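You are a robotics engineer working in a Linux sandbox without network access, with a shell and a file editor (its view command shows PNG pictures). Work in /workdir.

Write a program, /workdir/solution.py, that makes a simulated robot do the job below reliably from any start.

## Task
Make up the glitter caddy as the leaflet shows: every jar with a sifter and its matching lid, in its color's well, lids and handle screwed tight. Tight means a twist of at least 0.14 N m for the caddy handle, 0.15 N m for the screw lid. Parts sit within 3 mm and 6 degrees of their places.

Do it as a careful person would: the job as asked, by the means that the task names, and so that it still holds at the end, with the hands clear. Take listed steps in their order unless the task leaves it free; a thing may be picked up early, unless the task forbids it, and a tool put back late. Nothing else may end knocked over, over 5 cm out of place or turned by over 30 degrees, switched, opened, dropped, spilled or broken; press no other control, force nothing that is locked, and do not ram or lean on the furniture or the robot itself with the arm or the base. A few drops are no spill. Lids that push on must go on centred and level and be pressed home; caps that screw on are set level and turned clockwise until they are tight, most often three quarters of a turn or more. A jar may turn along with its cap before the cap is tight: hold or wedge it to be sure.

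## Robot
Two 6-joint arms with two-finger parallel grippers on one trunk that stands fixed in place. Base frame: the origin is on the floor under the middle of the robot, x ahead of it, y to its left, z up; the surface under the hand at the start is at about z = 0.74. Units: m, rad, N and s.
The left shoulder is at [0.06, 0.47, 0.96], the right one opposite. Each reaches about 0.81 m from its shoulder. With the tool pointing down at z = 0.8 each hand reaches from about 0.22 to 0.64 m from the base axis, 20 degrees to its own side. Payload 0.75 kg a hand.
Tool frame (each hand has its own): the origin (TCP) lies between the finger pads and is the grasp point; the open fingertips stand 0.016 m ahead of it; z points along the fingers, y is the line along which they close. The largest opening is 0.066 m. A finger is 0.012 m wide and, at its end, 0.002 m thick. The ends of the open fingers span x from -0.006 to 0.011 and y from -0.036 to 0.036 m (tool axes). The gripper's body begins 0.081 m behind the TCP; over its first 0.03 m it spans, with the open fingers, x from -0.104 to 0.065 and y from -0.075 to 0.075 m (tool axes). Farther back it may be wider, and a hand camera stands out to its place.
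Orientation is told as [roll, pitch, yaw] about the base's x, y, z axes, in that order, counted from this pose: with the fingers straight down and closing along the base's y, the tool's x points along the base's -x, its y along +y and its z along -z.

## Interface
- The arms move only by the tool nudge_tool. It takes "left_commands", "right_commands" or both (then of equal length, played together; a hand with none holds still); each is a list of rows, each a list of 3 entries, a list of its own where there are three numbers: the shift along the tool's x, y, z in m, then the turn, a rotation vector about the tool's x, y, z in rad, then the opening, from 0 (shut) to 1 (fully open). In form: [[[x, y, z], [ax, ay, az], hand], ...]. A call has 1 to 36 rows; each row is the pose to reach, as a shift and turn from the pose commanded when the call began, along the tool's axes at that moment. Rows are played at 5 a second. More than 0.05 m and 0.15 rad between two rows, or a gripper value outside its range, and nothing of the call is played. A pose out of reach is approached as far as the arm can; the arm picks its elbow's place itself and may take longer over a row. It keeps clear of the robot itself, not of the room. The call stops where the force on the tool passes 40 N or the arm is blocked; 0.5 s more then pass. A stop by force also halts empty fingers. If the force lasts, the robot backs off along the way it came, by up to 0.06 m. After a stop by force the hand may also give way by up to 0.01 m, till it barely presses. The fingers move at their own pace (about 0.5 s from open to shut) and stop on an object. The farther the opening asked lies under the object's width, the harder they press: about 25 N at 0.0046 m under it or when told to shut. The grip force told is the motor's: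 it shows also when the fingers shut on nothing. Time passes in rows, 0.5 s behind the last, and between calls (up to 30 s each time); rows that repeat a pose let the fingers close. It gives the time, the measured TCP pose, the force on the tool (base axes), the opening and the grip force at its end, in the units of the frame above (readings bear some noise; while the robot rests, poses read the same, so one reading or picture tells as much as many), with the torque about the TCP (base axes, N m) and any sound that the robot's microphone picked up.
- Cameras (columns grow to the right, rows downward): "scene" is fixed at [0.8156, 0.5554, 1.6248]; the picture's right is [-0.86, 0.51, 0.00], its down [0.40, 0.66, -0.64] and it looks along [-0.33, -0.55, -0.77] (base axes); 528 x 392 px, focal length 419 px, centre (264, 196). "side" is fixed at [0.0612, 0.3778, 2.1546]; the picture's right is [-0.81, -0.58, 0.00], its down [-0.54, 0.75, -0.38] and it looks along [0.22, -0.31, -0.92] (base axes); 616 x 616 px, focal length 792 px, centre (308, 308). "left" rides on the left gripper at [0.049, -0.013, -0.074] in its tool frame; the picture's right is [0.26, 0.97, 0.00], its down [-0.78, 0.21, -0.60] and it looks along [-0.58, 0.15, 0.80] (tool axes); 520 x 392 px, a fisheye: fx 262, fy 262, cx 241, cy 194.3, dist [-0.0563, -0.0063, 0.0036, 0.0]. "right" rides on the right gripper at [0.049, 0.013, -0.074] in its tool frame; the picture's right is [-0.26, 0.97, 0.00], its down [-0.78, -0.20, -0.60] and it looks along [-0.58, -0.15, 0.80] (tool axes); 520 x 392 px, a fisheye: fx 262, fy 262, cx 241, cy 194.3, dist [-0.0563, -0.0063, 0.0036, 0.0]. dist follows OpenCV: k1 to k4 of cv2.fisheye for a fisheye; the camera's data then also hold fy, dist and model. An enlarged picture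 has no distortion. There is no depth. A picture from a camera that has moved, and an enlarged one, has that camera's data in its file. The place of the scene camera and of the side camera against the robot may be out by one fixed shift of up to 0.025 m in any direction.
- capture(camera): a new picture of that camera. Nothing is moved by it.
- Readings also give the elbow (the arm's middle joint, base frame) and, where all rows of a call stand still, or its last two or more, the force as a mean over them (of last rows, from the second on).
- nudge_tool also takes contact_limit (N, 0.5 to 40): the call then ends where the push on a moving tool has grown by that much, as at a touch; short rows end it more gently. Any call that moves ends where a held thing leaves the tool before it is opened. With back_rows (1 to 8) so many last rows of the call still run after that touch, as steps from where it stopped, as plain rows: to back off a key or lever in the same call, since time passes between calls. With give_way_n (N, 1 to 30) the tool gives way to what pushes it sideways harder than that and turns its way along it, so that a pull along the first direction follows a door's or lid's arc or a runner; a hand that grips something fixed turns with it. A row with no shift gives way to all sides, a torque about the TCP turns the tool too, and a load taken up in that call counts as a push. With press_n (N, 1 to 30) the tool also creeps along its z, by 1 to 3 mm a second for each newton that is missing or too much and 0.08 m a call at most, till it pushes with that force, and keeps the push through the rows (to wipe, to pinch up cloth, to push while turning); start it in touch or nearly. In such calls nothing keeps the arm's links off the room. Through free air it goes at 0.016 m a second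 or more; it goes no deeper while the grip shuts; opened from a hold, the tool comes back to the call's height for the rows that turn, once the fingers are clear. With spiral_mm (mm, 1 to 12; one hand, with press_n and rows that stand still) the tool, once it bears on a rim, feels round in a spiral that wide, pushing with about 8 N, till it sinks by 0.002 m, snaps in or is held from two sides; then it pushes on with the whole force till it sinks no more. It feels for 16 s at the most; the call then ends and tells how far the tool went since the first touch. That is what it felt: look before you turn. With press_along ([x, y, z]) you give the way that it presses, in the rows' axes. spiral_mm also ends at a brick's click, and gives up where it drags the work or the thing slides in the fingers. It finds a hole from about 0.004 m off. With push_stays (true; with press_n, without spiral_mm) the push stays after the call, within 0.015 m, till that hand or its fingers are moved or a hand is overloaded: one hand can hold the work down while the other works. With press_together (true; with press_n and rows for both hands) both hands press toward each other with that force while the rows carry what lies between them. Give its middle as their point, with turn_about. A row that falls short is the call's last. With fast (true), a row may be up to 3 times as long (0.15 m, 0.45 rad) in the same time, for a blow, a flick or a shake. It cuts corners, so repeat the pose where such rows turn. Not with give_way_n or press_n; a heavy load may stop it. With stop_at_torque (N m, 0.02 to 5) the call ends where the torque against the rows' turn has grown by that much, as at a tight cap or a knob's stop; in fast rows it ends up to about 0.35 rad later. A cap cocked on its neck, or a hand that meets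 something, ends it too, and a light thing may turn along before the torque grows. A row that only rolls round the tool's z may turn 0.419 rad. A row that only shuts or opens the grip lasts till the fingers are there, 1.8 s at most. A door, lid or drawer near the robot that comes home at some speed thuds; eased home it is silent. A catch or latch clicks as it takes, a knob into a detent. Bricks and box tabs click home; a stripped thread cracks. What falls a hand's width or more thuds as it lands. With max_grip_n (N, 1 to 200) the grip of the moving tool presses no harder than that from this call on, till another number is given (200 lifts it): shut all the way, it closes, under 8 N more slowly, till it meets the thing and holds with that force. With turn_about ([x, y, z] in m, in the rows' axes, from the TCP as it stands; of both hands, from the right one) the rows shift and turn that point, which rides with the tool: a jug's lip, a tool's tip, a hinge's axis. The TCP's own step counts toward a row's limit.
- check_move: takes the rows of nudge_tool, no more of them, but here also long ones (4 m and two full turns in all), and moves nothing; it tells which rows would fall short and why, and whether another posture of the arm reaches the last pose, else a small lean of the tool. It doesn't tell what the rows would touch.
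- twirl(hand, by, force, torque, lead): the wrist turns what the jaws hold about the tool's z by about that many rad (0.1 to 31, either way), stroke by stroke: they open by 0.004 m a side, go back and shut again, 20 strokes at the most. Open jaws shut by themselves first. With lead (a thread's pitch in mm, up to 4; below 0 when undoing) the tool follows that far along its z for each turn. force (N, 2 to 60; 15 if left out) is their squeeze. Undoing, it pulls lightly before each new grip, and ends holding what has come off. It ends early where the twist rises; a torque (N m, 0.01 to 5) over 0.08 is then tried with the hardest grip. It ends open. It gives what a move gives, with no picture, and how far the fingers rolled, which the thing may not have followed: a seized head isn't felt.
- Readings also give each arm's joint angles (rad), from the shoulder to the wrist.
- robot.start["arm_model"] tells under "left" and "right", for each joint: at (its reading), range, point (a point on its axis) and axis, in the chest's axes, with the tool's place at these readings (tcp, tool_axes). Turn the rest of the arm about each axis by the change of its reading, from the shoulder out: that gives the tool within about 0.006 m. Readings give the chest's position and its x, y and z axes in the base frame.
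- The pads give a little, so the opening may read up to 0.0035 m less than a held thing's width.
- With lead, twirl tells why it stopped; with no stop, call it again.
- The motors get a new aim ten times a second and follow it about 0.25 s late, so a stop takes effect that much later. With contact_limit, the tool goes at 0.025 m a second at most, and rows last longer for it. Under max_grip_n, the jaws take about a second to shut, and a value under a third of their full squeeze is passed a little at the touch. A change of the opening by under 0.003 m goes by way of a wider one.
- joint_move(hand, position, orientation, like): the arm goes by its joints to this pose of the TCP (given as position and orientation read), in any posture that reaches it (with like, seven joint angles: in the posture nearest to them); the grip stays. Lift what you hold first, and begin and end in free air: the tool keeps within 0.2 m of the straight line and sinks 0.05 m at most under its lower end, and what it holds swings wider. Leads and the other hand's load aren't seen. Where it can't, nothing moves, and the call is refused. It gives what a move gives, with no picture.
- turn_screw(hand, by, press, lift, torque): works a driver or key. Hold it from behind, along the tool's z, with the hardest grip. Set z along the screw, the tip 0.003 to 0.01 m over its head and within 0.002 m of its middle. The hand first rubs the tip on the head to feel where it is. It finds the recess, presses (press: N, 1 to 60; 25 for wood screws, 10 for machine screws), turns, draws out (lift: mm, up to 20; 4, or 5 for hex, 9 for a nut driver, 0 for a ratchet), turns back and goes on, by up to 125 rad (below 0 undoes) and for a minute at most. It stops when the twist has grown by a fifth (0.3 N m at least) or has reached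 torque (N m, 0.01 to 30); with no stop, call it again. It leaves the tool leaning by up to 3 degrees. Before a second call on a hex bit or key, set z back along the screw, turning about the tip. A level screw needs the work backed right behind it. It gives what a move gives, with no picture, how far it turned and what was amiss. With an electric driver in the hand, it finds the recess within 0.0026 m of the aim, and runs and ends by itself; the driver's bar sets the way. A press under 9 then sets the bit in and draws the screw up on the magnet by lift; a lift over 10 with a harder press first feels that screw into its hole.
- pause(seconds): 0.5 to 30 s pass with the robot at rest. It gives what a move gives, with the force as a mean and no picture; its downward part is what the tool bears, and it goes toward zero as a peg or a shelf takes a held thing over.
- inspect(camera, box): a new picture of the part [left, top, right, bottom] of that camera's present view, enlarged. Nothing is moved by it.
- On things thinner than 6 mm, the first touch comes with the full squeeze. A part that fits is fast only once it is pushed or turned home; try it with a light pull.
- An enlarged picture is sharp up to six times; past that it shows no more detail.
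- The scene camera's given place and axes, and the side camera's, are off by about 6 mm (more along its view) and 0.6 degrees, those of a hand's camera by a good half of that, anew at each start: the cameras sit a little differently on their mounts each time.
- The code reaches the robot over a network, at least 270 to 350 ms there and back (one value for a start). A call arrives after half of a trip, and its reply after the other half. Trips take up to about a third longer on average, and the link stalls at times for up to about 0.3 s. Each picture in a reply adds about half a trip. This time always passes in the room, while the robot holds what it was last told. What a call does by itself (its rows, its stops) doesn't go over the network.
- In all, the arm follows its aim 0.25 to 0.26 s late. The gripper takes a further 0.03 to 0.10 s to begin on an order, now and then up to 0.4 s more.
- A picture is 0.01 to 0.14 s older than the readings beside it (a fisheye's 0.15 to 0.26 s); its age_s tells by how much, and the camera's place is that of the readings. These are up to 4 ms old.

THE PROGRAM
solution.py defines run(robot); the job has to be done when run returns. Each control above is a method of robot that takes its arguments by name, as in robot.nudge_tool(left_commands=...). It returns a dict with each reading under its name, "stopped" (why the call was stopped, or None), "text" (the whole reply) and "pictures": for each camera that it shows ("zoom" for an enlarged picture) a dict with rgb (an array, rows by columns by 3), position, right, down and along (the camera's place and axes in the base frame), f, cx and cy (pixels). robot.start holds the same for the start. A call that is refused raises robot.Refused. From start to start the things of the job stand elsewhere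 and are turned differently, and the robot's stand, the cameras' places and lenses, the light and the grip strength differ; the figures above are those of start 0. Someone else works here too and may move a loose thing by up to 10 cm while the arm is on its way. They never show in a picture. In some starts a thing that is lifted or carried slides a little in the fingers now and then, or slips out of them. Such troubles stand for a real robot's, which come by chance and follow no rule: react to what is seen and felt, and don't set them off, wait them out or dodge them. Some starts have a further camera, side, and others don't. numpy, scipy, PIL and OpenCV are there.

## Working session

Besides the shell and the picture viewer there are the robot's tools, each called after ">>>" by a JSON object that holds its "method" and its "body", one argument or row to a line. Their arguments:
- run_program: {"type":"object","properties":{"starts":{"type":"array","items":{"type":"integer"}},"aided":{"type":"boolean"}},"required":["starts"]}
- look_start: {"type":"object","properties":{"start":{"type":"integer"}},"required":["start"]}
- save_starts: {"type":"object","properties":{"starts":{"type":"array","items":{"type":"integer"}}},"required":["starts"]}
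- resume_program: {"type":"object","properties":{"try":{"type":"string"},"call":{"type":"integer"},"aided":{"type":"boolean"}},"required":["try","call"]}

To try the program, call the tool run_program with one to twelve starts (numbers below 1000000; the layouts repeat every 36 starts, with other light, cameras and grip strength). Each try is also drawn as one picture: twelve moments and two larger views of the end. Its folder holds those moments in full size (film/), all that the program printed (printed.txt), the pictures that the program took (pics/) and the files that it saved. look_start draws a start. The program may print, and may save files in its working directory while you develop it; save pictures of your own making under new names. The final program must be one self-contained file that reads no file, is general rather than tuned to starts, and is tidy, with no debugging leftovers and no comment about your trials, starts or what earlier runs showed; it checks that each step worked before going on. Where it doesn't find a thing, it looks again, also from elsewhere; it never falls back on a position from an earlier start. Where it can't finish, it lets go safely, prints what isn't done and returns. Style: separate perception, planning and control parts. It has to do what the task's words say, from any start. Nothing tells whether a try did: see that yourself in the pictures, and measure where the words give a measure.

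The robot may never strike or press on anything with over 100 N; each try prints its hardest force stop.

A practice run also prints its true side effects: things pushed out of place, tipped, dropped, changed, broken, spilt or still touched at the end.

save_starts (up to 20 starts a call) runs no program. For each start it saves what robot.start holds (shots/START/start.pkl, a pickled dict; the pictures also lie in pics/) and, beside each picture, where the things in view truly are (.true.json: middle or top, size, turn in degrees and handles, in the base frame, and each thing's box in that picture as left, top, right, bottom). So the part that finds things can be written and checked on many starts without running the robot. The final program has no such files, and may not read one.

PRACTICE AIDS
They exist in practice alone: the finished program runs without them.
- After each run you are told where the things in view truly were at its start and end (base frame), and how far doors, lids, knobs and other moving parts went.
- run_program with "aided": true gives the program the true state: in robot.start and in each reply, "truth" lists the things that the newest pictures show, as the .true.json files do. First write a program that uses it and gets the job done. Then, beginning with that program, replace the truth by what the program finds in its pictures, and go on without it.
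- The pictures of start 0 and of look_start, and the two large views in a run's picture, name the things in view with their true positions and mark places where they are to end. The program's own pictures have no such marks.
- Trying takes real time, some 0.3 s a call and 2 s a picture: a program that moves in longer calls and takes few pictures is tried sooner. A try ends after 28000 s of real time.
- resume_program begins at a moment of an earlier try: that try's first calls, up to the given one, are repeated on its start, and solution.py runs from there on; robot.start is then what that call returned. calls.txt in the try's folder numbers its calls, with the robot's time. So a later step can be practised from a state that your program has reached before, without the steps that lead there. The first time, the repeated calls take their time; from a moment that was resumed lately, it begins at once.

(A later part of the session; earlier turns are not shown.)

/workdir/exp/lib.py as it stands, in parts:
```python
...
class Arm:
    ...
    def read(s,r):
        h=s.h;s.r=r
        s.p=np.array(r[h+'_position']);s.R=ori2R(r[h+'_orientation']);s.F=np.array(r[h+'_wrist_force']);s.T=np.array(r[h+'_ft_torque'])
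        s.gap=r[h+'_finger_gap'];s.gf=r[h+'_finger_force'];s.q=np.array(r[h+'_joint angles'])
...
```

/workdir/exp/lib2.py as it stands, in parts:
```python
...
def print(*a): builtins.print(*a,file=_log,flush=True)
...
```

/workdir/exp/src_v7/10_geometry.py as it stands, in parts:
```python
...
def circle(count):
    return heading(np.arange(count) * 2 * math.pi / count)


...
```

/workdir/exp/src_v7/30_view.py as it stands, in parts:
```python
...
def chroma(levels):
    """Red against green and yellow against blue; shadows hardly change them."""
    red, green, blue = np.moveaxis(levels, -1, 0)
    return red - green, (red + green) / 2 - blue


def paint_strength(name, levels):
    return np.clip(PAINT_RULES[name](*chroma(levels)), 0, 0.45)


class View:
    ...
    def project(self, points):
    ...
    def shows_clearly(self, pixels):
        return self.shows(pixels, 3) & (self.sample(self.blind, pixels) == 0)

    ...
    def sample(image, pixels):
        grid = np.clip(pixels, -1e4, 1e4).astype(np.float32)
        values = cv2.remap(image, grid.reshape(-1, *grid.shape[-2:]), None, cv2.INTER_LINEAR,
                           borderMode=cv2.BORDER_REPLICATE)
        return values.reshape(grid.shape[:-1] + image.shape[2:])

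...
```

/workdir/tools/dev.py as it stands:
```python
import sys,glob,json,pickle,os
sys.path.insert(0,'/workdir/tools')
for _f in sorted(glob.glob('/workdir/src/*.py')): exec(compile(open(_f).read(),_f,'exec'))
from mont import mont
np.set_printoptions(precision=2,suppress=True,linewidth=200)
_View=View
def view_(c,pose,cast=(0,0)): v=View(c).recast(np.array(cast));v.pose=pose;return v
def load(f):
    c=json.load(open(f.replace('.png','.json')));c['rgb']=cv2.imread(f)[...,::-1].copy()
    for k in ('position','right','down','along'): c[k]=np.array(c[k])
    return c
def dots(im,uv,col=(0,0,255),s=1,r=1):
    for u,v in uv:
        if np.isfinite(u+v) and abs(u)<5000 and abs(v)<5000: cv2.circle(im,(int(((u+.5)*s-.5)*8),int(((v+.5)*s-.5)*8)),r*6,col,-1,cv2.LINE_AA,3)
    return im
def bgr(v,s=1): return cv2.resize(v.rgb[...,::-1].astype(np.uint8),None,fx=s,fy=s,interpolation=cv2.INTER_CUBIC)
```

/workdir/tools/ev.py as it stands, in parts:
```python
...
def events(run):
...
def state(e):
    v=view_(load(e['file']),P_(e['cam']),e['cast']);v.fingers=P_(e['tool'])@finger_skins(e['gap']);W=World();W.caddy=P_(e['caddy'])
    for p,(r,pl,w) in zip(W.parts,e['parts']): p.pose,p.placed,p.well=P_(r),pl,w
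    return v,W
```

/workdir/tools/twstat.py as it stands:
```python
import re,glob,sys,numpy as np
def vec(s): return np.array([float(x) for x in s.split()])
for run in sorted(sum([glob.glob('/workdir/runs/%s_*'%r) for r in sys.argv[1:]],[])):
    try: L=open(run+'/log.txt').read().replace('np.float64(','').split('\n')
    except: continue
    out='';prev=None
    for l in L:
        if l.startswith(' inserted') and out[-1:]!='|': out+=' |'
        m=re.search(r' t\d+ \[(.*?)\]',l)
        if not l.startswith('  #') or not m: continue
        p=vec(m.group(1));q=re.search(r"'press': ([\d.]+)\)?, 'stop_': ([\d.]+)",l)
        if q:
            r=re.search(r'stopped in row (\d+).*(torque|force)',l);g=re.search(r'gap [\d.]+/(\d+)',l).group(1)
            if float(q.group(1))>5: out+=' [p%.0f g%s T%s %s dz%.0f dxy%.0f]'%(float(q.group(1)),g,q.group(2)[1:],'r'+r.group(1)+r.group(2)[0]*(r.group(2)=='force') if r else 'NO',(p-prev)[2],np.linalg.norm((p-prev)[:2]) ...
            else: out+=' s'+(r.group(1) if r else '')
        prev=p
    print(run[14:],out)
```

```bash
cd /workdir; python tools/twstat.py 057 | sed 's/\[p/[/g; s/ dxy[0-9]*//g'; grep -H SETBACK runs/057_*/log.txt | cut -c6-150; grep -c "nudge r 12 " runs/057_*/log.txt;  python tools/lidstat.py lid 057 | cut -c1-200
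```

```text
057_start766  | s s s [20 g33 T.19 r9 dz0] | s s s [20 g33 T.19 r5 dz0] | s s s [20 g32 T.19 NO dz-5] s [20 g30 T.18 r14 dz-4] | s s s [20 g33 T.19 NO dz-2] s [20 g33 T.18 r11 dz-1] | s s s [20 g32 T.19 r8 dz-2] | s s s s34 [8 g33 T.18 r14 dz-0]
057_start767  | s s s [17 g22 T.19 NO dz-9] s [17 g24 T.18 r13 dz-0] | s s s10 [17 g24 T.19 r6 dz-0] | s s s [17 g24 T.19 r6 dz-0] | s s s [17 g24 T.19 NO dz-0] s [17 g23 T.18 NO dz-0] s [17 g24 T.18 r13 dz-4] | s s s [17 g24 T.19 r14 dz-1] | s s s s33 [8 g24 T.18 r12 dz-0]
057_start768  | s s s [20 g32 T.19 r8 dz-0] | s s s [20 g33 T.19 r6 dz0] | s s s [21 g30 T.19 r12 dz-9] s [20 g33 T.18 r6 dz-1] | s s s [20 g32 T.19 NO dz-1] s [20 g31 T.18 r14 dz-2] | s s s [20 g31 T.19 r11 dz-2] | s s s s35 [8 g33 T.18 r7 dz-0]
057_start770  | s s s [20 g33 T.19 NO dz0] s [20 g33 T.18 r10 dz0] | s s s [20 g33 T.19 r11 dz-0] | s s s [21 g33 T.19 NO dz-0] s [20 g33 T.18 r10 dz0] | s s s [21 g32 T.19 r10 dz-1] | s s s [21 g32 T.19 r8 dz-0] | s s s s33 [8 g33 T.18 r6 dz0]
057_start771  | s s s [17 g24 T.19 r14 dz-0] | s s s [17 g22 T.19 r10 dz-1] | s s s [17 g21 T.19 NO dz-10] s [17 g24 T.18 NO dz-1] s [17 g23 T.18 r6 dz-3] | s s s [17 g24 T.19 NO dz-1] s [17 g23 T.18 r5 dz-1] | s s s [17 g24 T.19 NO dz-0] s [17 g24 T.18 r8 dz-1] | s s s s33 [8 g24 T.18 r7 dz-0]
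057_start772  | s s s [19 g30 T.19 r6 dz-0] | s s s [19 g30 T.19 r14 dz0] | s s s [19 g30 T.19 r7 dz-0] | s s s [19 g29 T.19 NO dz-1] s [19 g29 T.18 r5 dz-1] | s s s [19 g29 T.19 NO dz-1] s [19 g29 T.18 NO dz-0] s [19 g30 T.18 NO dz-0] s [20 g30 T.18 NO dz-0] s [19 g30 T.17 r8 dz-1] | s s s s35 [8 g30 T.18 r6 dz0]
057_start766/log.txt:SETBACK #341 the sifter for the gold well sits badly in the fingers sup 0.86 vis 0.83
057_start766/log.txt:SETBACK #398 the sifter for the green well sits badly in the fingers sup 0.78 vis 0.78
057_start767/log.txt:SETBACK #711 the handle isn't where it was sup 0.02 vis 1.00
057_start768/log.txt:SETBACK #161 the jar for the pink well slipped out of the fingers sup 0.29 vis 1.00
057_start770/log.txt:SETBACK #317 the sifter for the gold well isn't where it was sup 0.68 vis 1.00
057_start771/log.txt:SETBACK #207 the jar for the gold well isn't where it was sup 0.40 vis 0.91
057_start771/log.txt:SETBACK #354 the fingers missed the lid sup 0.76 vis 0.97
057_start772/log.txt:SETBACK #270 the jar for the gold well wasn't found sup 1.04 vis 0.52
runs/057_start766/log.txt:18
runs/057_start767/log.txt:23
runs/057_start768/log.txt:19
runs/057_start770/log.txt:23
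runs/057_start771/log.txt:22
runs/057_start772/log.txt:26
057_start768 #655 blue reach 450 sifter off [0.4 0.5] ax [ 0. -0.] [ 1.6  0.4 19.4] [-3.2 -0.7 26.2] [-15.7  17.5  32.7]
30 [-0.1 -0.  15.2  0.6 -0.2  4.3] [1.1 0.7 2.  1.2 0.8 0.9] [2.6 3.  3.3 3.5 3.6 3.6 3.6 3.7 3.7 3.8 3.8 3.9 4.  4.  4.  4.1 4.2 4.3 4.3 4.4 4.4 4.7 4.8 5.  5.3 5.5 5.8 5.9 6.1 6.8]
```

```bash
cd /workdir && grep -n "gold jar\|^STEP\|SETBACK" runs/057_start772/log.txt | sed -n 1,60p | cut -c1-140
```

```text
1:STEP #0 get_bearings first look
63:  # loose gold jar 0.50 vis 2.0 [344.4 384.1 773.2] ax[-7.6  6.6]
64:  # loose gold jar 0.00 vis 0.0 [387. 510. 762.] ax[0. 0.]
65:  # loose gold jar 0.00 vis 0.0 [312. 282. 785.] ax[0. 0.]
82:STOCK gold jar [344.4 384.1 773.2] ax[-7.6  6.6] 
92:STEP #51 find first look
126:STOCK gold jar [344.4 384.1 773.2] ax[-7.6  6.6] 
157:  # loose gold jar 0.35 vis 1.0 [340.4 379.4 772.9] ax[-13.4  -5.8]
158:  # loose gold jar 0.46 vis 2.0 [ 691.7 -135.4  781. ] ax[-26.6   4.9]
159:  # loose gold jar 0.00 vis 0.0 [312. 273. 762.] ax[0. 0.]
160:  # loose gold jar 0.37 vis 1.0 [342.8 381.5 772.6] ax[-8.  -2.2]
161:  # loose gold jar 0.00 vis 0.0 [483. -42. 762.] ax[0. 0.]
162:  # loose gold jar 0.20 vis 3.9 [ 509.6 -115.3  776. ] ax[0. 0.]
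163:  # loose gold jar 0.00 vis 0.0 [549. -96. 762.] ax[0. 0.]
164:  # loose gold jar 0.29 vis 2.7 [478.6 -40.6 785.5] ax[-3.2  7.3  6. ]
177:STOCK gold jar [ 691.7 -135.4  781. ] ax[-26.6   4.9] 
220:STOCK gold jar [ 691.7 -135.4  781. ] ax[-26.6   4.9] 
230:STEP #115 _fetch_caddy caddy
300:STEP #167 transfer jar for the blue well
323:STEP #183 transfer jar for the blue well
356:STEP #205 transfer jar for the green well
379:STEP #221 transfer jar for the green well
408:STEP #239 transfer jar for the purple well
453:STEP #264 transfer jar for the gold well
460:  # loose gold jar 0.00 vis 0.0 [ 693.5 -135.8  777.4] ax[0. 0.]
461:  # loose gold jar 0.00 vis 0.0 [ 363.9 -101.6  789.8] ax[0. 0.]
467:ROUND gold jar None 
470:SETBACK #270 the jar for the gold well wasn't found sup 1.04 vis 0.52
471:STEP #270 _recover jar for the gold well
478:  # loose gold jar 0.00 vis 0.0 [825. 180. 762.] ax[0. 0.]
479:  # loose gold jar 0.29 vis 3.0 [ 709.8 -136.2  775. ] ax[-6.2 -0.6  7.8]
480:  # loose gold jar 0.00 vis 0.0 [ 363.9 -101.6  789.8] ax[0. 0.]
486:ROUND gold jar None 
489:STEP #276 transfer jar for the gold well
511:  # loose gold jar 0.69 vis 3.0 [343.4 383.2 774.1] ax[-6.  -3.5]
523:STOCK gold jar [343.4 383.2 774.1] ax[-6.  -3.5] 
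536:  # loose gold jar 0.54 vis 3.0 [342.4 381.5 774.3] ax[0.4 1.8]
537:  # loose gold jar 0.52 vis 3.0 [342.9 381.4 774. ] ax[-2.2  1.9]
538:  # loose gold jar 0.00 vis 0.0 [ 363.9 -101.6  789.8] ax[0. 0.]
543:ROUND gold jar [342.4 381.5 774.3] ax[0.4 1.8] 
546:PICK t584 gold jar for the gold well [342.4 381.5 774.3] ax[0.4 1.8] left cost 0.2/0.6 slant 20 gap 63 seat
588:STEP #334 transfer jar for the pink well
633:STEP #359 transfer sifter for the blue well
665:STEP #379 transfer sifter for the green well
699:STEP #401 transfer sifter for the purple well
742:STEP #425 transfer sifter for the gold well
778:STEP #449 transfer sifter for the pink well
877:STEP #512 transfer lid for the purple well
920:STEP #543 tighten lid for the purple well
949:STEP #565 transfer lid for the pink well
978:STEP #584 tighten lid for the pink well
1007:STEP #606 transfer lid for the blue well
1049:STEP #636 tighten lid for the blue well
1079:STEP #659 transfer lid for the gold well
1111:STEP #681 tighten lid for the gold well
1158:STEP #719 transfer lid for the green well
1192:STEP #743 tighten lid for the green well
1281:STEP #817 transfer handle
1311:STEP #838 tighten handle
1352:STEP #870 check_result last look
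```

```bash
cd /workdir && cat src/36_table.py; cat tools/ev.py tools/st.py tools/pk.py
```

```text
# ======================================================================
# Perception: the table and what lies on it
# ======================================================================

TABLE_TOP = 0.740
MAT_TOP = 0.748
RIM_LEVEL = 0.792  # here a tray reaches out beyond its foot
TABLE_BORDER = 0.22  # how far the table runs on beyond the mat, up to the wall


class Grid:
    """Square cells over all of the table that the hands can reach."""

    CELL = 0.003
    CORNER = np.array([0.15, -0.75])
    SHAPE = (270, 480)
    POINTS = np.dstack([CORNER + CELL * np.indices(SHAPE).transpose(1, 2, 0), np.zeros(SHAPE)])

    @classmethod
    def index(cls, points):
        cells = np.clip(np.rint((points[..., :2] - cls.CORNER) / cls.CELL), 0, np.array(cls.SHAPE) - 1).astype(int)
        return cells[..., 0], cells[..., 1]

    @classmethod
    def at(cls, layer, points):
        return layer[cls.index(points)]

    @classmethod
    def distances(cls, point):
        return np.hypot(cls.POINTS[..., 0] - point[0], cls.POINTS[..., 1] - point[1])

    @classmethod
    def disc(cls, radius):
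        return cv2.getStructuringElement(cv2.MORPH_ELLIPSE, (1 + 2 * round(radius / cls.CELL),) * 2)


class Mat:
    """Where the work mat covers the table, and how much bare ground there is around each cell."""

    def __init__(self, views):
        votes, bare = np.zeros((2, *Grid.SHAPE))
        for view in views:
            pixels = view.project(Grid.POINTS + UP * MAT_TOP)
            clear = view.shows_clearly(pixels)
            votes += (view.sample(view.ground[0], pixels) - 0.5) * clear
            bare += (view.sample(np.maximum(*view.ground), pixels) - 0.4) * clear
        self.openness = cv2.filter2D(np.float32(bare > 0), -1, Grid.disc(0.05) / Grid.disc(0.05).sum())
        covered = cv2.morphologyEx((votes > 0).astype(np.uint8), cv2.MORPH_OPEN, Grid.disc(0.021))
        _, labels, stats, _ = cv2.connectedComponentsWithStats((votes > 0).astype(np.uint8))
        cells = np.argwhere((labels == 1 + stats[1:, cv2.CC_STAT_AREA].argmax()) & (covered > 0))
        corners = cv2.boxPoints(cv2.minAreaRect(np.float32(cells[:, ::-1])))
        inside = cv2.fillConvexPoly(np.zeros(Grid.SHAPE, np.uint8), np.rint(corners).astype(np.int32), 1) > 0
        self.margin = Grid.CELL * (ndimage.distance_transform_edt(inside) - ndimage.distance_transform_edt(~inside))
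        self.corner = Grid.POINTS[inside].min(axis=0)  # the near one on the right
        self.ground = np.where(inside, MAT_TOP, TABLE_TOP)


def find_spots(views, paints, caddy):
    """For each paint, the points where the views agree on a patch of it, amid bare ground or on the caddy; best first."""
    levels, on_caddy = (0.762, 0.785, 0.82, 0.845), Grid.distances(caddy) < CADDY_RADIUS + 0.03
    inner, outer = (patch / np.float32(patch.sum()) for patch in
                    (Grid.disc(0.015), Grid.disc(0.033) - np.pad(Grid.disc(0.027), 2)))
    scores = np.zeros((len(paints), len(levels), *Grid.SHAPE), np.float32)
    for k, z in enumerate(levels):
        count = np.zeros(Grid.SHAPE, np.float32)
        for view in views:
            pixels = np.float32(view.project(Grid.POINTS + UP * z))
            colours, clear = view.sample(view.levels, pixels), np.float32(view.shows_clearly(pixels))
            seen, ring = cv2.filter2D(clear, -1, inner) > 0.8, cv2.filter2D(clear, -1, outer) + 0.01
            bare = np.minimum(1.5 * cv2.filter2D(clear * view.sample(np.maximum(*view.ground), pixels), -1, outer) / ring, 1)
            count += seen
            for score, paint in zip(scores, paints):
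                strength = paint_strength(paint, colours)
                excess = cv2.filter2D(strength, -1, inner) - cv2.filter2D(strength * clear, -1, outer) / ring
                score[k] += seen * np.tanh(excess / 0.25) * np.maximum(on_caddy, bare if k < 2 else paint == "brown")
        scores[:, k] /= count + 0.3
    spots = {}
    for score, paint in zip(scores, paints):
        best = score.max(axis=0)
        peaks = np.argwhere((best == cv2.dilate(best, Grid.disc(0.03))) & (best > 0.1))
        spots[paint] = [Grid.POINTS[i, j] + UP * levels[score[:, i, j].argmax()]
                        for i, j in sorted(peaks, key=lambda cell: -best[tuple(cell)])]
    return spots


def ground_masks(view, mat, known):
    """Where a view shows bare ground, and where the fingers or the known things (point clouds) leave that open."""
    pixels = view.project(Grid.POINTS + UP * MAT_TOP)
    wood, unknown = cv2.erode(view.ground[1], np.ones((3, 3), np.uint8)), view.blind.copy()
    on_mat = pixels[(mat.margin > 0.006) & view.shows(pixels, -20)]
    if len(on_mat):
        cv2.fillConvexPoly(wood, cv2.convexHull(np.int32(on_mat)), 0)
    for cloud in known:
        middle = cloud.mean(axis=0)
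        if view.shows(view.project(middle), -150):
            cv2.fillConvexPoly(unknown, cv2.convexHull(np.int32(view.project(cloud + 0.008 * unit(cloud - middle)))), 1)
    return cv2.morphologyEx(view.ground[0] | wood, cv2.MORPH_OPEN, np.ones((7, 7), np.uint8)) * (1 - unknown), unknown


def find_clutter(views, mat, known):
    """How high things other than the known ones can stand on each cell.

    A column ends where some picture shows bare ground behind it."""
    masks = [(view, *ground_masks(view, mat, known)) for view in views]

    def filled(z):
        covered, free = np.zeros((2, *Grid.SHAPE), bool)
        for view, bare, unknown in masks:
            pixels = view.project(Grid.POINTS + UP * z)
            seen = view.shows(pixels, 3) & (view.sample(unknown, pixels) == 0)
            covered |= seen
            free |= seen & (view.sample(bare, pixels) > 0)
        covered &= ~free & (Grid.POINTS[..., 0] > mat.corner[0]) & (np.abs(mat.margin) > 0.012)
        return cv2.morphologyEx(np.uint8(covered), cv2.MORPH_OPEN, np.ones((2, 2), np.uint8))

    feet = filled(MAT_TOP)
    bulky = cv2.morphologyEx(feet, cv2.MORPH_OPEN, Grid.disc(0.03))
    rims = filled(RIM_LEVEL) & cv2.dilate(bulky, Grid.disc(0.055)) & (mat.margin < 0)
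    bottoms = np.where(rims, RIM_LEVEL, MAT_TOP * feet)
    cells = Grid.POINTS[bottoms > 0]
    tops = np.full(len(cells), MAT_TOP + 0.25)
    for (view, bare, _), z in itertools.product(masks, np.arange(MAT_TOP, MAT_TOP + 0.25, 0.008)):
        pixels = view.project(cells + UP * z)
        column, row = np.int32(np.clip(pixels + 0.5, 0, [view.width - 1, view.height - 1])).T
        tops[view.shows(pixels) & (bare[row, column] > 0) & (tops > z) & (bottoms[bottoms > 0] < z)] = z
    heights = np.zeros(Grid.SHAPE)
    heights[bottoms > 0] = tops
    return heights


exec(open('/workdir/tools/data.py').read())
def P_(r): return None if r is None else Pose(*r)
def events(run):
    d=glob.glob('/workdir/runs/'+run)[0];E=pickle.load(open(d+'/events.pkl','rb'))
    fs=sorted([f for f in glob.glob(d+'/pics/*_zoom.png')],key=lambda f:int(os.path.basename(f).split('_')[0]))
    byn={int(os.path.basename(f).split('_')[0]):f for f in fs}
    fs=fs[len(fs)==len(E)+1:]
    if len(fs)==len(E):
        for e,f in zip(E,fs): e['file']=f
    else: print('pictures',len(fs),'events',len(E))
    return E
def state(e):
    v=view_(load(e['file']),P_(e['cam']),e['cast']);v.fingers=P_(e['tool'])@finger_skins(e['gap']);W=World();W.caddy=P_(e['caddy'])
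    for p,(r,pl,w) in zip(W.parts,e['parts']): p.pose,p.placed,p.well=P_(r),pl,w
    return v,W
exec(open('/workdir/tools/pl.py').read())
class _UU(pickle.Unpickler):
    def persistent_load(s, k): return None if k[0] == 'robot' else globals()[k[1]] if k[0] == 'glob' else np.load(s.folder + '/' + k[1])['a']
def job_at(run,n):
    folder='/workdir/runs/'+run;u=_UU(open('%s/state%s.pkl'%(folder,n),'rb'));u.folder=folder;return u.load()[0]
def show(T): return T and '%s cost %.1f/%.1f slant %.0f gap %.0f z %s -> %s'%(T.grasp.side,T.grasp.cost,T.cost,np.degrees(T.grasp.slant),T.grasp.gap*1000,T.grasp.tool.z,'seat' if T.seats else (T.goal.p,T.goal.z))
exec(open('/workdir/tools/ev.py').read())
size=int(sys.argv[1]);ims=[];C={}
for a in sys.argv[2:]:
    run,ns=a.split('#')
    E=C.setdefault(run,None) or events(run);C[run]=E
    for n in map(int,ns.split(',')):
        e=min(E,key=lambda e:abs(e['n']-n));v,W=state(e);im=(255*(bgr(v,size/v.width)/255)**.75).astype(np.uint8);cv2.putText(im,'%s %d %s'%(run[4:],e['n'],e['who'][-1]),(2,12),0,.45,(0,255,255));ims.append(im)
mont(ims,'view/a.png',min(len(ims),1530//size))
```

```bash
cd /workdir && grep -n "None" runs/057_start772/log.txt | head; sed -n 778,850p runs/057_start772/log.txt | grep -v "nudge\|zoom\|0.00 vis" | cut -c1-130; grep -n "loose white sifter" runs/057_start772/log.txt | grep "\[ 4[45].\.. -[23][019]" | cut -c1-120
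```

```text
87:STOCK white sifter None 
88:STOCK white sifter None 
89:STOCK white sifter None 
90:STOCK white sifter None 
131:STOCK white sifter None 
132:STOCK white sifter None 
133:STOCK white sifter None 
134:STOCK white sifter None 
183:STOCK white sifter None 
184:STOCK white sifter None 
STEP #449 transfer sifter for the pink well
  # loose white sifter 0.36 vis 3.8 [708.9 166.8 748.1] ax[0. 0.]
  # loose white sifter 0.29 vis 2.0 [ 285.9 -453.1  756.4] ax[8.4 0.2 5.4]
  # loose white sifter 0.60 vis 0.8 [147.5 359.2 758.1] ax[ 9.6  0.1 -2.7]
  # loose white sifter 0.33 vis 0.8 [207.  176.1 758. ] ax[-3.2 -9.5  0.4]
  # loose white sifter 0.26 vis 1.0 [277.5 547.7 756.3] ax[7.5 3.1 5.9]
STOCK pink lid [ 554.6 -311.9  760.6] ax[0. 0.] 
STOCK gold lid [ 516.  -377.7  760.2] ax[0. 0.] 
STOCK green lid [ 381.4 -387.6  759.7] ax[-0.6  0. ] 
STOCK blue lid [ 326.3 -319.6  758.8] ax[-15.3   2.7] 
STOCK purple lid [ 483.7 -469.1  761.5] ax[-1.8  2.1] 
STOCK white sifter None 
STOCK brown handle [ 451.9 -354.6  806. ] ax[0. 0.] 
  # loose white sifter 0.61 vis 2.7 [617.1 241.5 756.5] ax[0. 0.]
  # loose white sifter 0.32 vis 0.6 [215.6 306.4 754.1] ax[ 16.5 -23.1]
  # loose white sifter 0.39 vis 0.7 [239.1 159.8 758. ] ax[-1.9 -9.8  0.2]
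  # loose white sifter 0.34 vis 0.4 [130.7 431.  754.3] ax[ 19.2 -27.1]
STOCK pink lid [ 554.6 -311.9  760.6] ax[0. 0.] 
STOCK gold lid [ 516.  -377.7  760.2] ax[0. 0.] 
STOCK green lid [ 381.4 -387.6  759.7] ax[-0.6  0. ] 
STOCK blue lid [ 326.3 -319.6  758.8] ax[-15.3   2.7] 
STOCK purple lid [ 483.7 -469.1  761.5] ax[-1.8  2.1] 
STOCK white sifter [617.1 241.5 756.5] ax[0. 0.] 
STOCK brown handle [ 451.9 -354.6  806. ] ax[0. 0.] 
PICK t908 white sifter for the pink well [617.1 241.5 756.5] ax[0. 0.] left cost 0.1/0.5 slant 20 gap 54 seat
 spot sup 0.60 vis 0.93 [614.6 241.1 757. ] ax[0.4 0. ] 
166:  # loose white sifter 0.78 vis 3.3 [ 455.5 -298.7  756.8] ax[0. 0.]
```

```bash
cd /workdir && sed -n 1,220p runs/057_start772/log.txt | grep "loose white\|STOCK white" | cut -c1-110; grep -A4 "^PICK.*sifter" runs/057_start772/log.txt | grep "PICK\|spot"; grep "zoom" runs/057_start772/log.txt | head -24 | awk '{printf $1" "$3$4"; "}'; python tools/pk.py 380 "057_start772#2,4,8,10,27,29,31,33"
```

```text
  # loose white sifter 0.77 vis 1.8 [ 366.6 -175.2  756.2] ax[0. 0.]
  # loose white sifter 0.00 vis 0.0 [150. 474. 785.] ax[0. 0.]
  # loose white sifter 0.35 vis 0.5 [204.5 310.3 754.6] ax[ 10.4 -14.4]
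  # loose white sifter 0.28 vis 1.0 [221.8 265.5 758. ] ax[ 8.8 -4.7  0.3]
  # loose white sifter 0.00 vis 0.0 [ 720. -408.  785.] ax[0. 0.]
  # loose white sifter 0.79 vis 0.6 [ 206.7 -274.9  758. ] ax[-1.3  9.9  0.8]
STOCK white sifter [ 366.6 -175.2  756.2] ax[0. 0.] 
STOCK white sifter None 
STOCK white sifter None 
STOCK white sifter None 
STOCK white sifter None 
  # loose white sifter 0.58 vis 0.8 [147.4 368.4 758.1] ax[ 9.7  0.3 -2.5]
  # loose white sifter 0.28 vis 2.0 [ 284.  -456.4  747.5] ax[0. 0.]
  # loose white sifter 0.27 vis 1.0 [278.5 547.1 751. ] ax[ -6.5 -15.5]
  # loose white sifter 0.28 vis 1.0 [136.  479.1 756.5] ax[ 8.7  0.3 -5. ]
  # loose white sifter 0.24 vis 1.3 [186.5 260.3 758.1] ax[-10.    0.3   0.6]
STOCK white sifter [ 366.6 -175.2  756.2] ax[0. 0.] 
STOCK white sifter None 
STOCK white sifter None 
STOCK white sifter None 
STOCK white sifter None 
  # loose white sifter 0.33 vis 0.6 [214.7 306.5 754.1] ax[ 15.1 -23.1]
  # loose white sifter 0.78 vis 3.3 [ 455.5 -298.7  756.8] ax[0. 0.]
  # loose white sifter 0.46 vis 2.0 [848.  175.4 758.1] ax[-0.1  9.8 -1.8]
  # loose white sifter 0.38 vis 0.7 [239.2 160.5 758. ] ax[-1.  -9.9  0.5]
  # loose white sifter 0.35 vis 0.4 [130.7 432.3 754.3] ax[ 16.9 -25.9]
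  # loose white sifter 0.35 vis 2.0 [643.6 -84.3 755.6] ax[0. 0.]
STOCK white sifter [ 366.6 -175.2  756.2] ax[0. 0.] 
STOCK white sifter [ 455.5 -298.7  756.8] ax[0. 0.] 
STOCK white sifter None 
STOCK white sifter None 
STOCK white sifter None 
  # loose white sifter 0.36 vis 0.5 [203.3 301.8 747.7] ax[0. 0.]
  # loose white sifter 0.59 vis 0.7 [146.1 460.3 758.1] ax[-9.7 -0.1  2.2]
  # loose white sifter 0.87 vis 2.7 [ 324.9 -246.5  751.4] ax[-9.2 -0.6]
  # loose white sifter 0.38 vis 3.0 [709.4 166.7 748.9] ax[0. 0.]
  # loose white sifter 0.21 vis 1.0 [204.  447.4 754. ] ax[-36.1   2.5]
  # loose white sifter 0.28 vis 1.0 [214.3 263.1 758. ] ax[ 9.3 -3.5 -0. ]
PICK t279 white sifter for the pink well [ 366.6 -175.2  756.2] ax[0. 0.] right cost 0.0/1.8 slant 0 gap 54 [ 390.  -279.   755.7] ax[0. 0.]
  #134 zoom ['pick', 'spot']
 spot sup 0.66 vis 0.71 [ 365.8 -175.4  756.1] ax[0.2 0.3] 
PICK t689 white sifter for the blue well [ 455.5 -298.7  756.8] ax[0. 0.] right cost 0.1/0.1 slant 0 gap 54 seat
  #362 zoom ['pick', 'spot']
 spot sup 0.71 vis 1.00 [ 455.6 -297.9  757.3] ax[ 0.1 -0.6] 
PICK t723 white sifter for the green well [ 388.5 -277.3  756.7] ax[0.1 0.4] right cost 0.0/0.0 slant 0 gap 54 seat
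  #381 zoom ['pick', 'spot']
 spot sup 0.56 vis 0.66 [ 388.7 -277.8  756.1] ax[0.2 0.5] 
PICK t766 white sifter for the purple well [ 325.  -246.9  748.6] ax[-5.1  4.8] right cost 0.0/0.0 slant 0 gap 54 seat
  #409 zoom ['pick', 'spot']
 spot sup 0.61 vis 0.97 [ 324.1 -247.6  749.9] ax[-4.6  2.7] 
PICK t797 white sifter for the gold well [448.5 151.2 755.9] ax[0. 0.] left cost 0.1/0.5 slant 20 gap 54 seat
  #429 zoom ['pick', 'spot']
PICK t908 white sifter for the pink well [617.1 241.5 756.5] ax[0. 0.] left cost 0.1/0.5 slant 20 gap 54 seat
  #493 zoom ['pick', 'spot']
 spot sup 0.60 vis 0.93 [614.6 241.1 757. ] ax[0.4 0. ] 
#5 ['sweep','look']; #7 ['sweep','look']; #9 ['sweep','look']; #11 ['sweep','look']; #13 ['sweep','look']; #15 ['sweep','look']; #17 ['get_bearings','_tour']; #20 ['get_bearings','_tour']; #23 ['get_bearings','_tour']; #25 ['get_bearings','_tour']; #27 ['get_bearings','_tour']; #29 ['get_bearings','_tour']; #32 ['sweep','look']; #34 ['sweep','look']; #36 ['sweep','look']; #38 ['sweep','look']; #40 ['get_bearings','_tour']; #42 ['get_bearings','_tour']; #44 ['get_bearings','_tour']; #47 ['get_bearings','_tour']; #49 ['get_bearings','_tour']; #51 ['get_bearings','_tour']; #54 ['sweep','look']; #56 ['sweep','look']; 
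```

View /workdir/view/a.png

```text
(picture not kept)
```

```bash
cd /workdir && cat src/30_view.py
```

```text
# ======================================================================
# Perception: pictures
# ======================================================================

MAT_CHROMA = np.array([-0.08, -0.05], np.float32)

PAINT_RULES = {
    "pink": lambda a, b: a - np.abs(b),
    "gold": lambda a, b: b - 2.4 * np.abs(a) - 0.04,
    "green": lambda a, b: -a - 2.0 * np.maximum(-b, 0) - 0.5 * np.maximum(b, 0) - 0.05,
    "blue": lambda a, b: -0.55 * a - 0.83 * b - np.abs(0.83 * a - 0.55 * b) - 0.08,
    "purple": lambda a, b: 0.6 * a - 0.8 * b - np.abs(0.8 * a + 0.6 * b),
    "brown": lambda a, b: 2.0 * np.minimum(a - 0.5 * b, b - 0.4 * a),
    "white": lambda a, b: 0.3 - 3.0 * np.maximum(np.hypot(a - 0.025, (b - 2 * a) / 2), 0.03),
}


def chroma(levels):
    """Red against green and yellow against blue; shadows hardly change them."""
    red, green, blue = np.moveaxis(levels, -1, 0)
    return red - green, (red + green) / 2 - blue


def paint_strength(name, levels):
    return np.clip(PAINT_RULES[name](*chroma(levels)), 0, 0.45)


class View:
    """A picture together with its lens and the pose of its camera."""

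    def __init__(self, picture):
        self.rgb = np.asarray(picture["rgb"], np.uint8)
        self.height, self.width = self.rgb.shape[:2]
        self.f = float(picture["f"])
        self.centre = np.array([picture["cx"], picture["cy"]]) - 0.5
        fisheye = picture.get("model") == "fisheye"
        self.bend = np.r_[np.asarray(picture["dist"], float)[::-1], 1.0] if fisheye else None
        axes = np.column_stack([picture[k] for k in ("right", "down", "along")])
        self.pose = Pose(Rotation.from_matrix(axes).as_matrix(), picture["position"])
        self.cast = np.zeros(2)
        self.fingers = ()  # their skins

    def recast(self, cast):
        """A copy with this colour cast, without what has been worked out from the picture so far."""
        view = copy.copy(self)
        for name in ("levels", "ground", "blind"):
            vars(view).pop(name, None)
        view.cast = cast
        return view

    def without(self, outlines):
        """A copy that is also blind between two outlines."""
        view = copy.copy(self)
        view.blind = cv2.fillPoly(self.blind.copy(), list(np.int32(self.project(outlines))), 1)
        return view

    def project(self, points):
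        local = (np.asarray(points, float) - self.pose.p) @ self.pose.R
        across, depth = local[..., :2], local[..., 2:]
        if self.bend is None:
            return self.centre + self.f * across / np.maximum(depth, 1e-4)
        radius = np.maximum(np.linalg.norm(across, axis=-1, keepdims=True), 1e-9)
        angle = np.arctan2(radius, depth)
        return self.centre + self.f * angle * np.polyval(self.bend, angle**2) * across / radius

    def scale(self, point):
        """Pixels to a metre at this point."""
        sight = point - self.pose.p
        return self.f / (norm(sight) if self.bend is not None else max(sight @ self.pose.z, 0.01))

    def shows(self, pixels, margin=0.0):
        limit = np.array([self.width - 1, self.height - 1]) - margin
        return np.all((pixels >= margin) & (pixels <= limit), axis=-1)

    def shows_clearly(self, pixels):
        return self.shows(pixels, 3) & (self.sample(self.blind, pixels) == 0)

    @staticmethod
    def sample(image, pixels):
        grid = np.clip(pixels, -1e4, 1e4).astype(np.float32)
        values = cv2.remap(image, grid.reshape(-1, *grid.shape[-2:]), None, cv2.INTER_LINEAR,
                           borderMode=cv2.BORDER_REPLICATE)
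        return values.reshape(grid.shape[:-1] + image.shape[2:])

    @cached_property
    def levels(self):
        """Logarithms of the colours, without the camera's cast."""
        smooth = cv2.GaussianBlur(np.float32(self.rgb), (0, 0), 0.7 if self.bend is not None else 1.0)
        return np.log(smooth + 8) - np.float32([self.cast[0] / 2, -self.cast[0] / 2, -self.cast[1]])

    @cached_property
    def ground(self):
        """Where the picture shows the mat, and where bare wood."""
        a, b = (cv2.blur(channel, (3, 3)) for channel in chroma(self.levels))
        return (np.uint8((np.abs(a + 0.08) < 0.05) & (np.abs(b - 2 * a - 0.11) < 0.07)),
                np.uint8((np.abs(a - 0.2) < 0.11) & (np.abs(b - 2 * a - 0.05) < 0.09)))

    @cached_property
    def blind(self):
        """Where the black fingers or the rim of the lens hide the room."""
        colours = cv2.blur(self.rgb, (3, 3))
        dark = (colours.max(axis=2) < 48) & (np.ptp(colours, axis=2) < 14)
        dark = cv2.morphologyEx(dark.astype(np.uint8), cv2.MORPH_OPEN, np.ones((5, 5), np.uint8))
        for skin in self.fingers:
            ahead = skin[unit(skin - self.pose.p) @ self.pose.z > 0.1]
            cv2.fillConvexPoly(dark, cv2.convexHull(np.int32(self.project(ahead))), 1)
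        return cv2.dilate(dark, np.ones((5, 5), np.uint8))
```

```bash
cd /workdir && cat tools/data.py | head -20; cat > exp/white.py <<'EOF'
exec(open('/workdir/tools/ev.py').read())
np.set_printoptions(precision=3,suppress=True)
E=events('057_start772')
S=np.array([[366.6,-175.2,764],[455.5,-298.7,764],[325,-246.9,757],[448.5,151.2,764],[617.1,241.5,764]])/1e3
for e in E:
    if e['who'][-2]!='sweep' or not 51<e['n']<75: continue
    v,W=state(e)
    for s in S:
        px=v.project(s+.013*circle(12))
        if v.shows_clearly(px).all(): print(e['n'],e['side'],e['cast'],np.median(v.sample(v.rgb,px),axis=0),np.median(chroma(v.sample(v.levels,px)),axis=1),np.median(paint_strength('white',v.sample(v.levels,px))))
EOF
python exp/white.py; for r in runs/04[78]_* runs/05[07]_*; do echo $r $(grep -A5 "^PICK.*sifter" $r/log.txt | grep "spot sup" | awk '{print $3}') "|" $(grep "measure sifter" $r/log.txt | awk '{print $4}') "| lid" $(grep -A5 "^PICK.*lid" $r/log.txt | grep "spot sup" | awk '{print $3}' | sort | head -1) $(grep "measure lid" $r/log.txt | awk '{print $4}' | sort | head -1) "| jar" $(grep -A5 "^PICK.*jar" $r/log.txt | grep "spot sup" | awk '{print $3}' | sort | head -1) $(grep "measure jar" $r/log.txt | awk '{print $4}' | sort | head -1) "| h" $(grep -A5 "^PICK.*handle" $r/log.txt | grep "spot sup" | awk '{print $3}' | sort | head -1) $(grep "measure handle" $r/log.txt | awk '{print $4}' | sort | head -1) "| none" $(grep -c "STOCK.*None" $r/log.txt); done; grep -h "SETBACK.*sifter.*isn't where" runs/04*/log.txt runs/05[07]*/log.txt
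```

```text
exec(open('/workdir/tools/dev.py').read())
def dataset(s,run='021'):
    d='/workdir/runs/%s_start%d'%(run,s);D=pickle.load(open(d+'/data.pkl','rb'))
    fs=sorted(glob.glob(d+'/pics/*.png'));fs=[f for f in fs if '/000_' not in f]
    fs=fs[len(fs)-len(D):]
    for e,f in zip(D,fs):
        c=load(f);assert norm(c['position']-e['told'])<1e-3,(f,c['position'],e['told'])
        e['pic']=c;e['view']=View(c,Pose(e['R'],e['p']));e['file']=f
    return D
import time
from functools import partial
def balance(D):
    for a in (0,1):
        idx=[i for i,d in enumerate(D) if d['tag']=='survey'];k=idx[4];part=D[:k] if a==0 else D[k:];o=[]
        for d in part:
            if d['tag']=='survey':
                A,B=d['view'].chroma;v=d['view'];m=(np.abs(A+.08)<.08)&(np.abs(B+.06)<.12)&(v.rgb.min(2)>80)&(v.rgb.max(2)<190)
                if m.sum()>9000:o.append((np.median(A[m]),np.median(B[m])))
        c=np.median(o,0)-MAT_CHROMA
        for d in part: d['view'].cast=np.float32(c)
56 left [0.06  0.038] [254. 254. 254.] [-0.059 -0.036] 0.021034509
58 left [0.06  0.038] [255. 255. 255.] [-0.059 -0.038] 0.019372493
58 left [0.06  0.038] [253.5 242.5 230.5] [-0.025  0.031] 0.105979286
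60 left [0.06  0.038] [255.  255.  254.5] [-0.059 -0.036] 0.017044753
60 left [0.06  0.038] [255. 255. 255.] [-0.06  -0.037] 0.016578421
63 right [0.054 0.057] [254. 253. 248.] [-0.053 -0.041] 0.041834384
63 right [0.054 0.057] [253.5 248.  231. ] [-0.034  0.022] 0.076507986
63 right [0.054 0.057] [255. 255. 254.] [-0.052 -0.051] 0.055777676
63 right [0.054 0.057] [255.  254.5 252. ] [-0.052 -0.046] 0.054112755
65 right [0.054 0.057] [254.5 254.5 255. ] [-0.053 -0.054] 0.053246334
65 right [0.054 0.057] [255.  254.5 252.5] [-0.053 -0.049] 0.05441235
65 right [0.054 0.057] [254. 254. 253.] [-0.053 -0.05 ] 0.050190926
65 right [0.054 0.057] [255.  254.5 254.5] [-0.053 -0.05 ] 0.051466778
67 right [0.054 0.057] [243.  236.5 223. ] [-0.027  0.007] 0.11413848
69 right [0.054 0.057] [253.5 252.5 249. ] [-0.04 -0.03] 0.04672645
71 right [0.054 0.057] [255.  255.  253.5] [-0.053 -0.05 ] 0.050424412
71 right [0.054 0.057] [255. 255. 250.] [-0.054 -0.034] 0.04064326
73 right [0.054 0.057] [248.5 247.  244. ] [-0.046 -0.038] 0.069304734
runs/047_start365 0.68 0.70 0.61 0.88 0.66 0.81 0.64 | 1.02 0.88 1.06 0.86 0.90 | lid 0.71 0.70 | jar 0.18 0.81 | h 0.28 0.66 | none 0
runs/047_start378 0.67 0.68 0.57 0.57 0.54 | 1.00 0.78 0.78 0.90 0.94 | lid 0.74 0.68 | jar 0.14 0.41 | h 0.28 0.69 | none 0
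runs/047_start380 0.58 0.33 0.61 0.58 0.89 0.64 0.47 | 0.85 0.99 0.97 | lid 0.75 0.71 | jar 0.19 0.60 | h 0.28 0.63 | none 0
runs/047_start384 0.69 0.58 0.68 0.60 0.56 0.66 0.58 | 0.87 0.81 0.96 0.77 1.03 | lid 0.64 0.71 | jar 0.17 0.71 | h 0.28 0.65 | none 0
runs/047_start391 0.64 0.64 0.68 0.59 0.46 | 0.85 0.79 0.80 0.91 0.91 | lid 0.75 0.70 | jar 0.20 0.63 | h 0.20 0.68 | none 0
runs/047_start392 0.64 0.64 0.60 0.71 0.54 0.69 0.53 | 0.85 1.03 0.82 0.82 0.81 | lid 0.74 0.73 | jar 0.17 0.69 | h 0.27 0.66 | none 1
runs/048_start720 0.59 0.56 0.62 0.54 0.61 0.68 0.55 | 0.85 0.86 0.82 0.86 0.97 | lid 0.69 0.66 | jar 0.15 0.67 | h 0.29 0.66 | none 0
runs/048_start723 0.58 0.74 0.60 0.59 0.58 0.56 0.41 0.67 | 0.89 0.78 0.89 0.81 0.92 | lid 0.71 0.71 | jar 0.20 0.65 | h 0.19 0.67 | none 0
runs/048_start724 0.74 0.60 0.56 0.64 0.51 | 0.99 0.87 0.90 1.00 0.95 | lid 0.73 0.69 | jar 0.21 0.80 | h 0.24 0.65 | none 0
runs/048_start733 0.60 0.63 0.63 0.60 0.49 0.64 0.57 | 0.83 0.73 1.00 0.89 0.94 | lid 0.74 0.68 | jar 0.18 0.66 | h 0.23 0.64 | none 1
runs/048_start743 0.62 0.60 0.57 0.54 0.62 0.64 0.58 0.61 0.60 0.68 0.59 0.56 0.58 0.57 | 0.86 0.81 | lid 0.71 | jar 0.22 0.41 | h | none 2
runs/048_start753 0.59 0.70 0.88 0.66 0.91 0.61 0.57 0.64 | 0.93 1.01 0.80 0.74 0.87 | lid 0.72 0.70 | jar 0.23 0.56 | h 0.29 0.65 | none 0
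runs/050_start757 0.62 0.67 0.58 0.66 0.76 0.68 0.54 | 0.89 0.87 0.84 0.84 0.93 | lid 0.74 0.84 | jar 0.15 0.77 | h | none 33
runs/050_start758 0.52 0.64 0.64 0.66 0.91 0.69 | 0.85 0.78 0.88 1.00 0.87 | lid 0.70 0.66 | jar 0.17 0.73 | h 0.26 0.66 | none 0
runs/050_start762 0.63 0.63 0.57 0.53 0.69 0.69 0.50 0.67 | 0.83 0.84 0.81 0.83 0.83 | lid 0.70 0.70 | jar 0.16 0.84 | h 0.26 0.66 | none 0
runs/050_start763 0.92 0.53 0.61 0.60 0.71 0.69 0.73 0.64 | 0.94 0.73 0.92 0.87 0.97 | lid 0.68 0.71 | jar 0.15 0.66 | h 0.25 0.66 | none 0
runs/050_start764 0.57 0.65 0.63 0.70 0.66 0.62 | 0.88 0.87 0.96 0.87 | lid 0.70 0.74 | jar 0.21 0.71 | h 0.27 0.68 | none 0
runs/050_start765 0.61 0.62 0.58 0.67 0.54 | 0.88 0.76 0.97 0.85 0.83 | lid 0.71 0.68 | jar 0.16 0.78 | h 0.26 0.64 | none 0
runs/057_start766 0.57 0.54 0.56 0.40 0.66 0.52 0.66 | 0.84 0.76 0.92 0.90 0.80 | lid 0.75 0.69 | jar 0.20 0.66 | h 0.22 0.67 | none 6
runs/057_start767 0.56 0.70 0.61 0.67 0.62 0.59 0.60 | 0.89 0.75 0.92 0.84 0.92 | lid 0.66 0.71 | jar 0.20 0.65 | h 0.27 0.66 | none 0
runs/057_start768 0.59 0.62 0.60 0.89 0.67 0.70 | 0.90 0.75 1.06 0.95 0.83 | lid 0.74 0.68 | jar 0.23 0.86 | h 0.32 0.66 | none 0
runs/057_start770 0.60 0.69 0.60 0.66 0.67 0.72 0.69 0.66 | 0.83 0.75 0.83 0.88 | lid 0.70 0.66 | jar 0.14 0.73 | h 0.28 0.59 | none 0
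runs/057_start771 0.60 0.64 0.63 0.38 0.66 0.58 | 0.87 0.75 1.06 0.86 0.94 | lid 0.75 0.67 | jar 0.14 0.59 | h 0.30 0.66 | none 0
runs/057_start772 0.66 0.71 0.56 0.61 0.53 0.60 | 1.03 0.79 0.92 0.92 0.90 | lid 0.65 0.73 | jar 0.12 0.72 | h 0.25 0.63 | none 16
SETBACK #411 the sifter for the blue well isn't where it was sup 0.65 vis 1.00
SETBACK #707 the sifter for the green well isn't where it was sup 0.87 vis 0.73
SETBACK #826 the sifter for the green well isn't where it was sup 0.83 vis 0.73
SETBACK #377 the sifter for the gold well isn't where it was sup 0.00 vis 0.00
SETBACK #330 the sifter for the purple well isn't where it was sup 0.00 vis 0.00
SETBACK #399 the sifter for the pink well isn't where it was sup 0.68 vis 0.99
SETBACK #450 the sifter for the gold well isn't where it was sup 0.69 vis 0.99
SETBACK #516 the sifter for the pink well isn't where it was sup 0.85 vis 0.72
SETBACK #255 the sifter for the blue well isn't where it was sup 0.68 vis 1.00
SETBACK #317 the sifter for the gold well isn't where it was sup 0.68 vis 1.00
```

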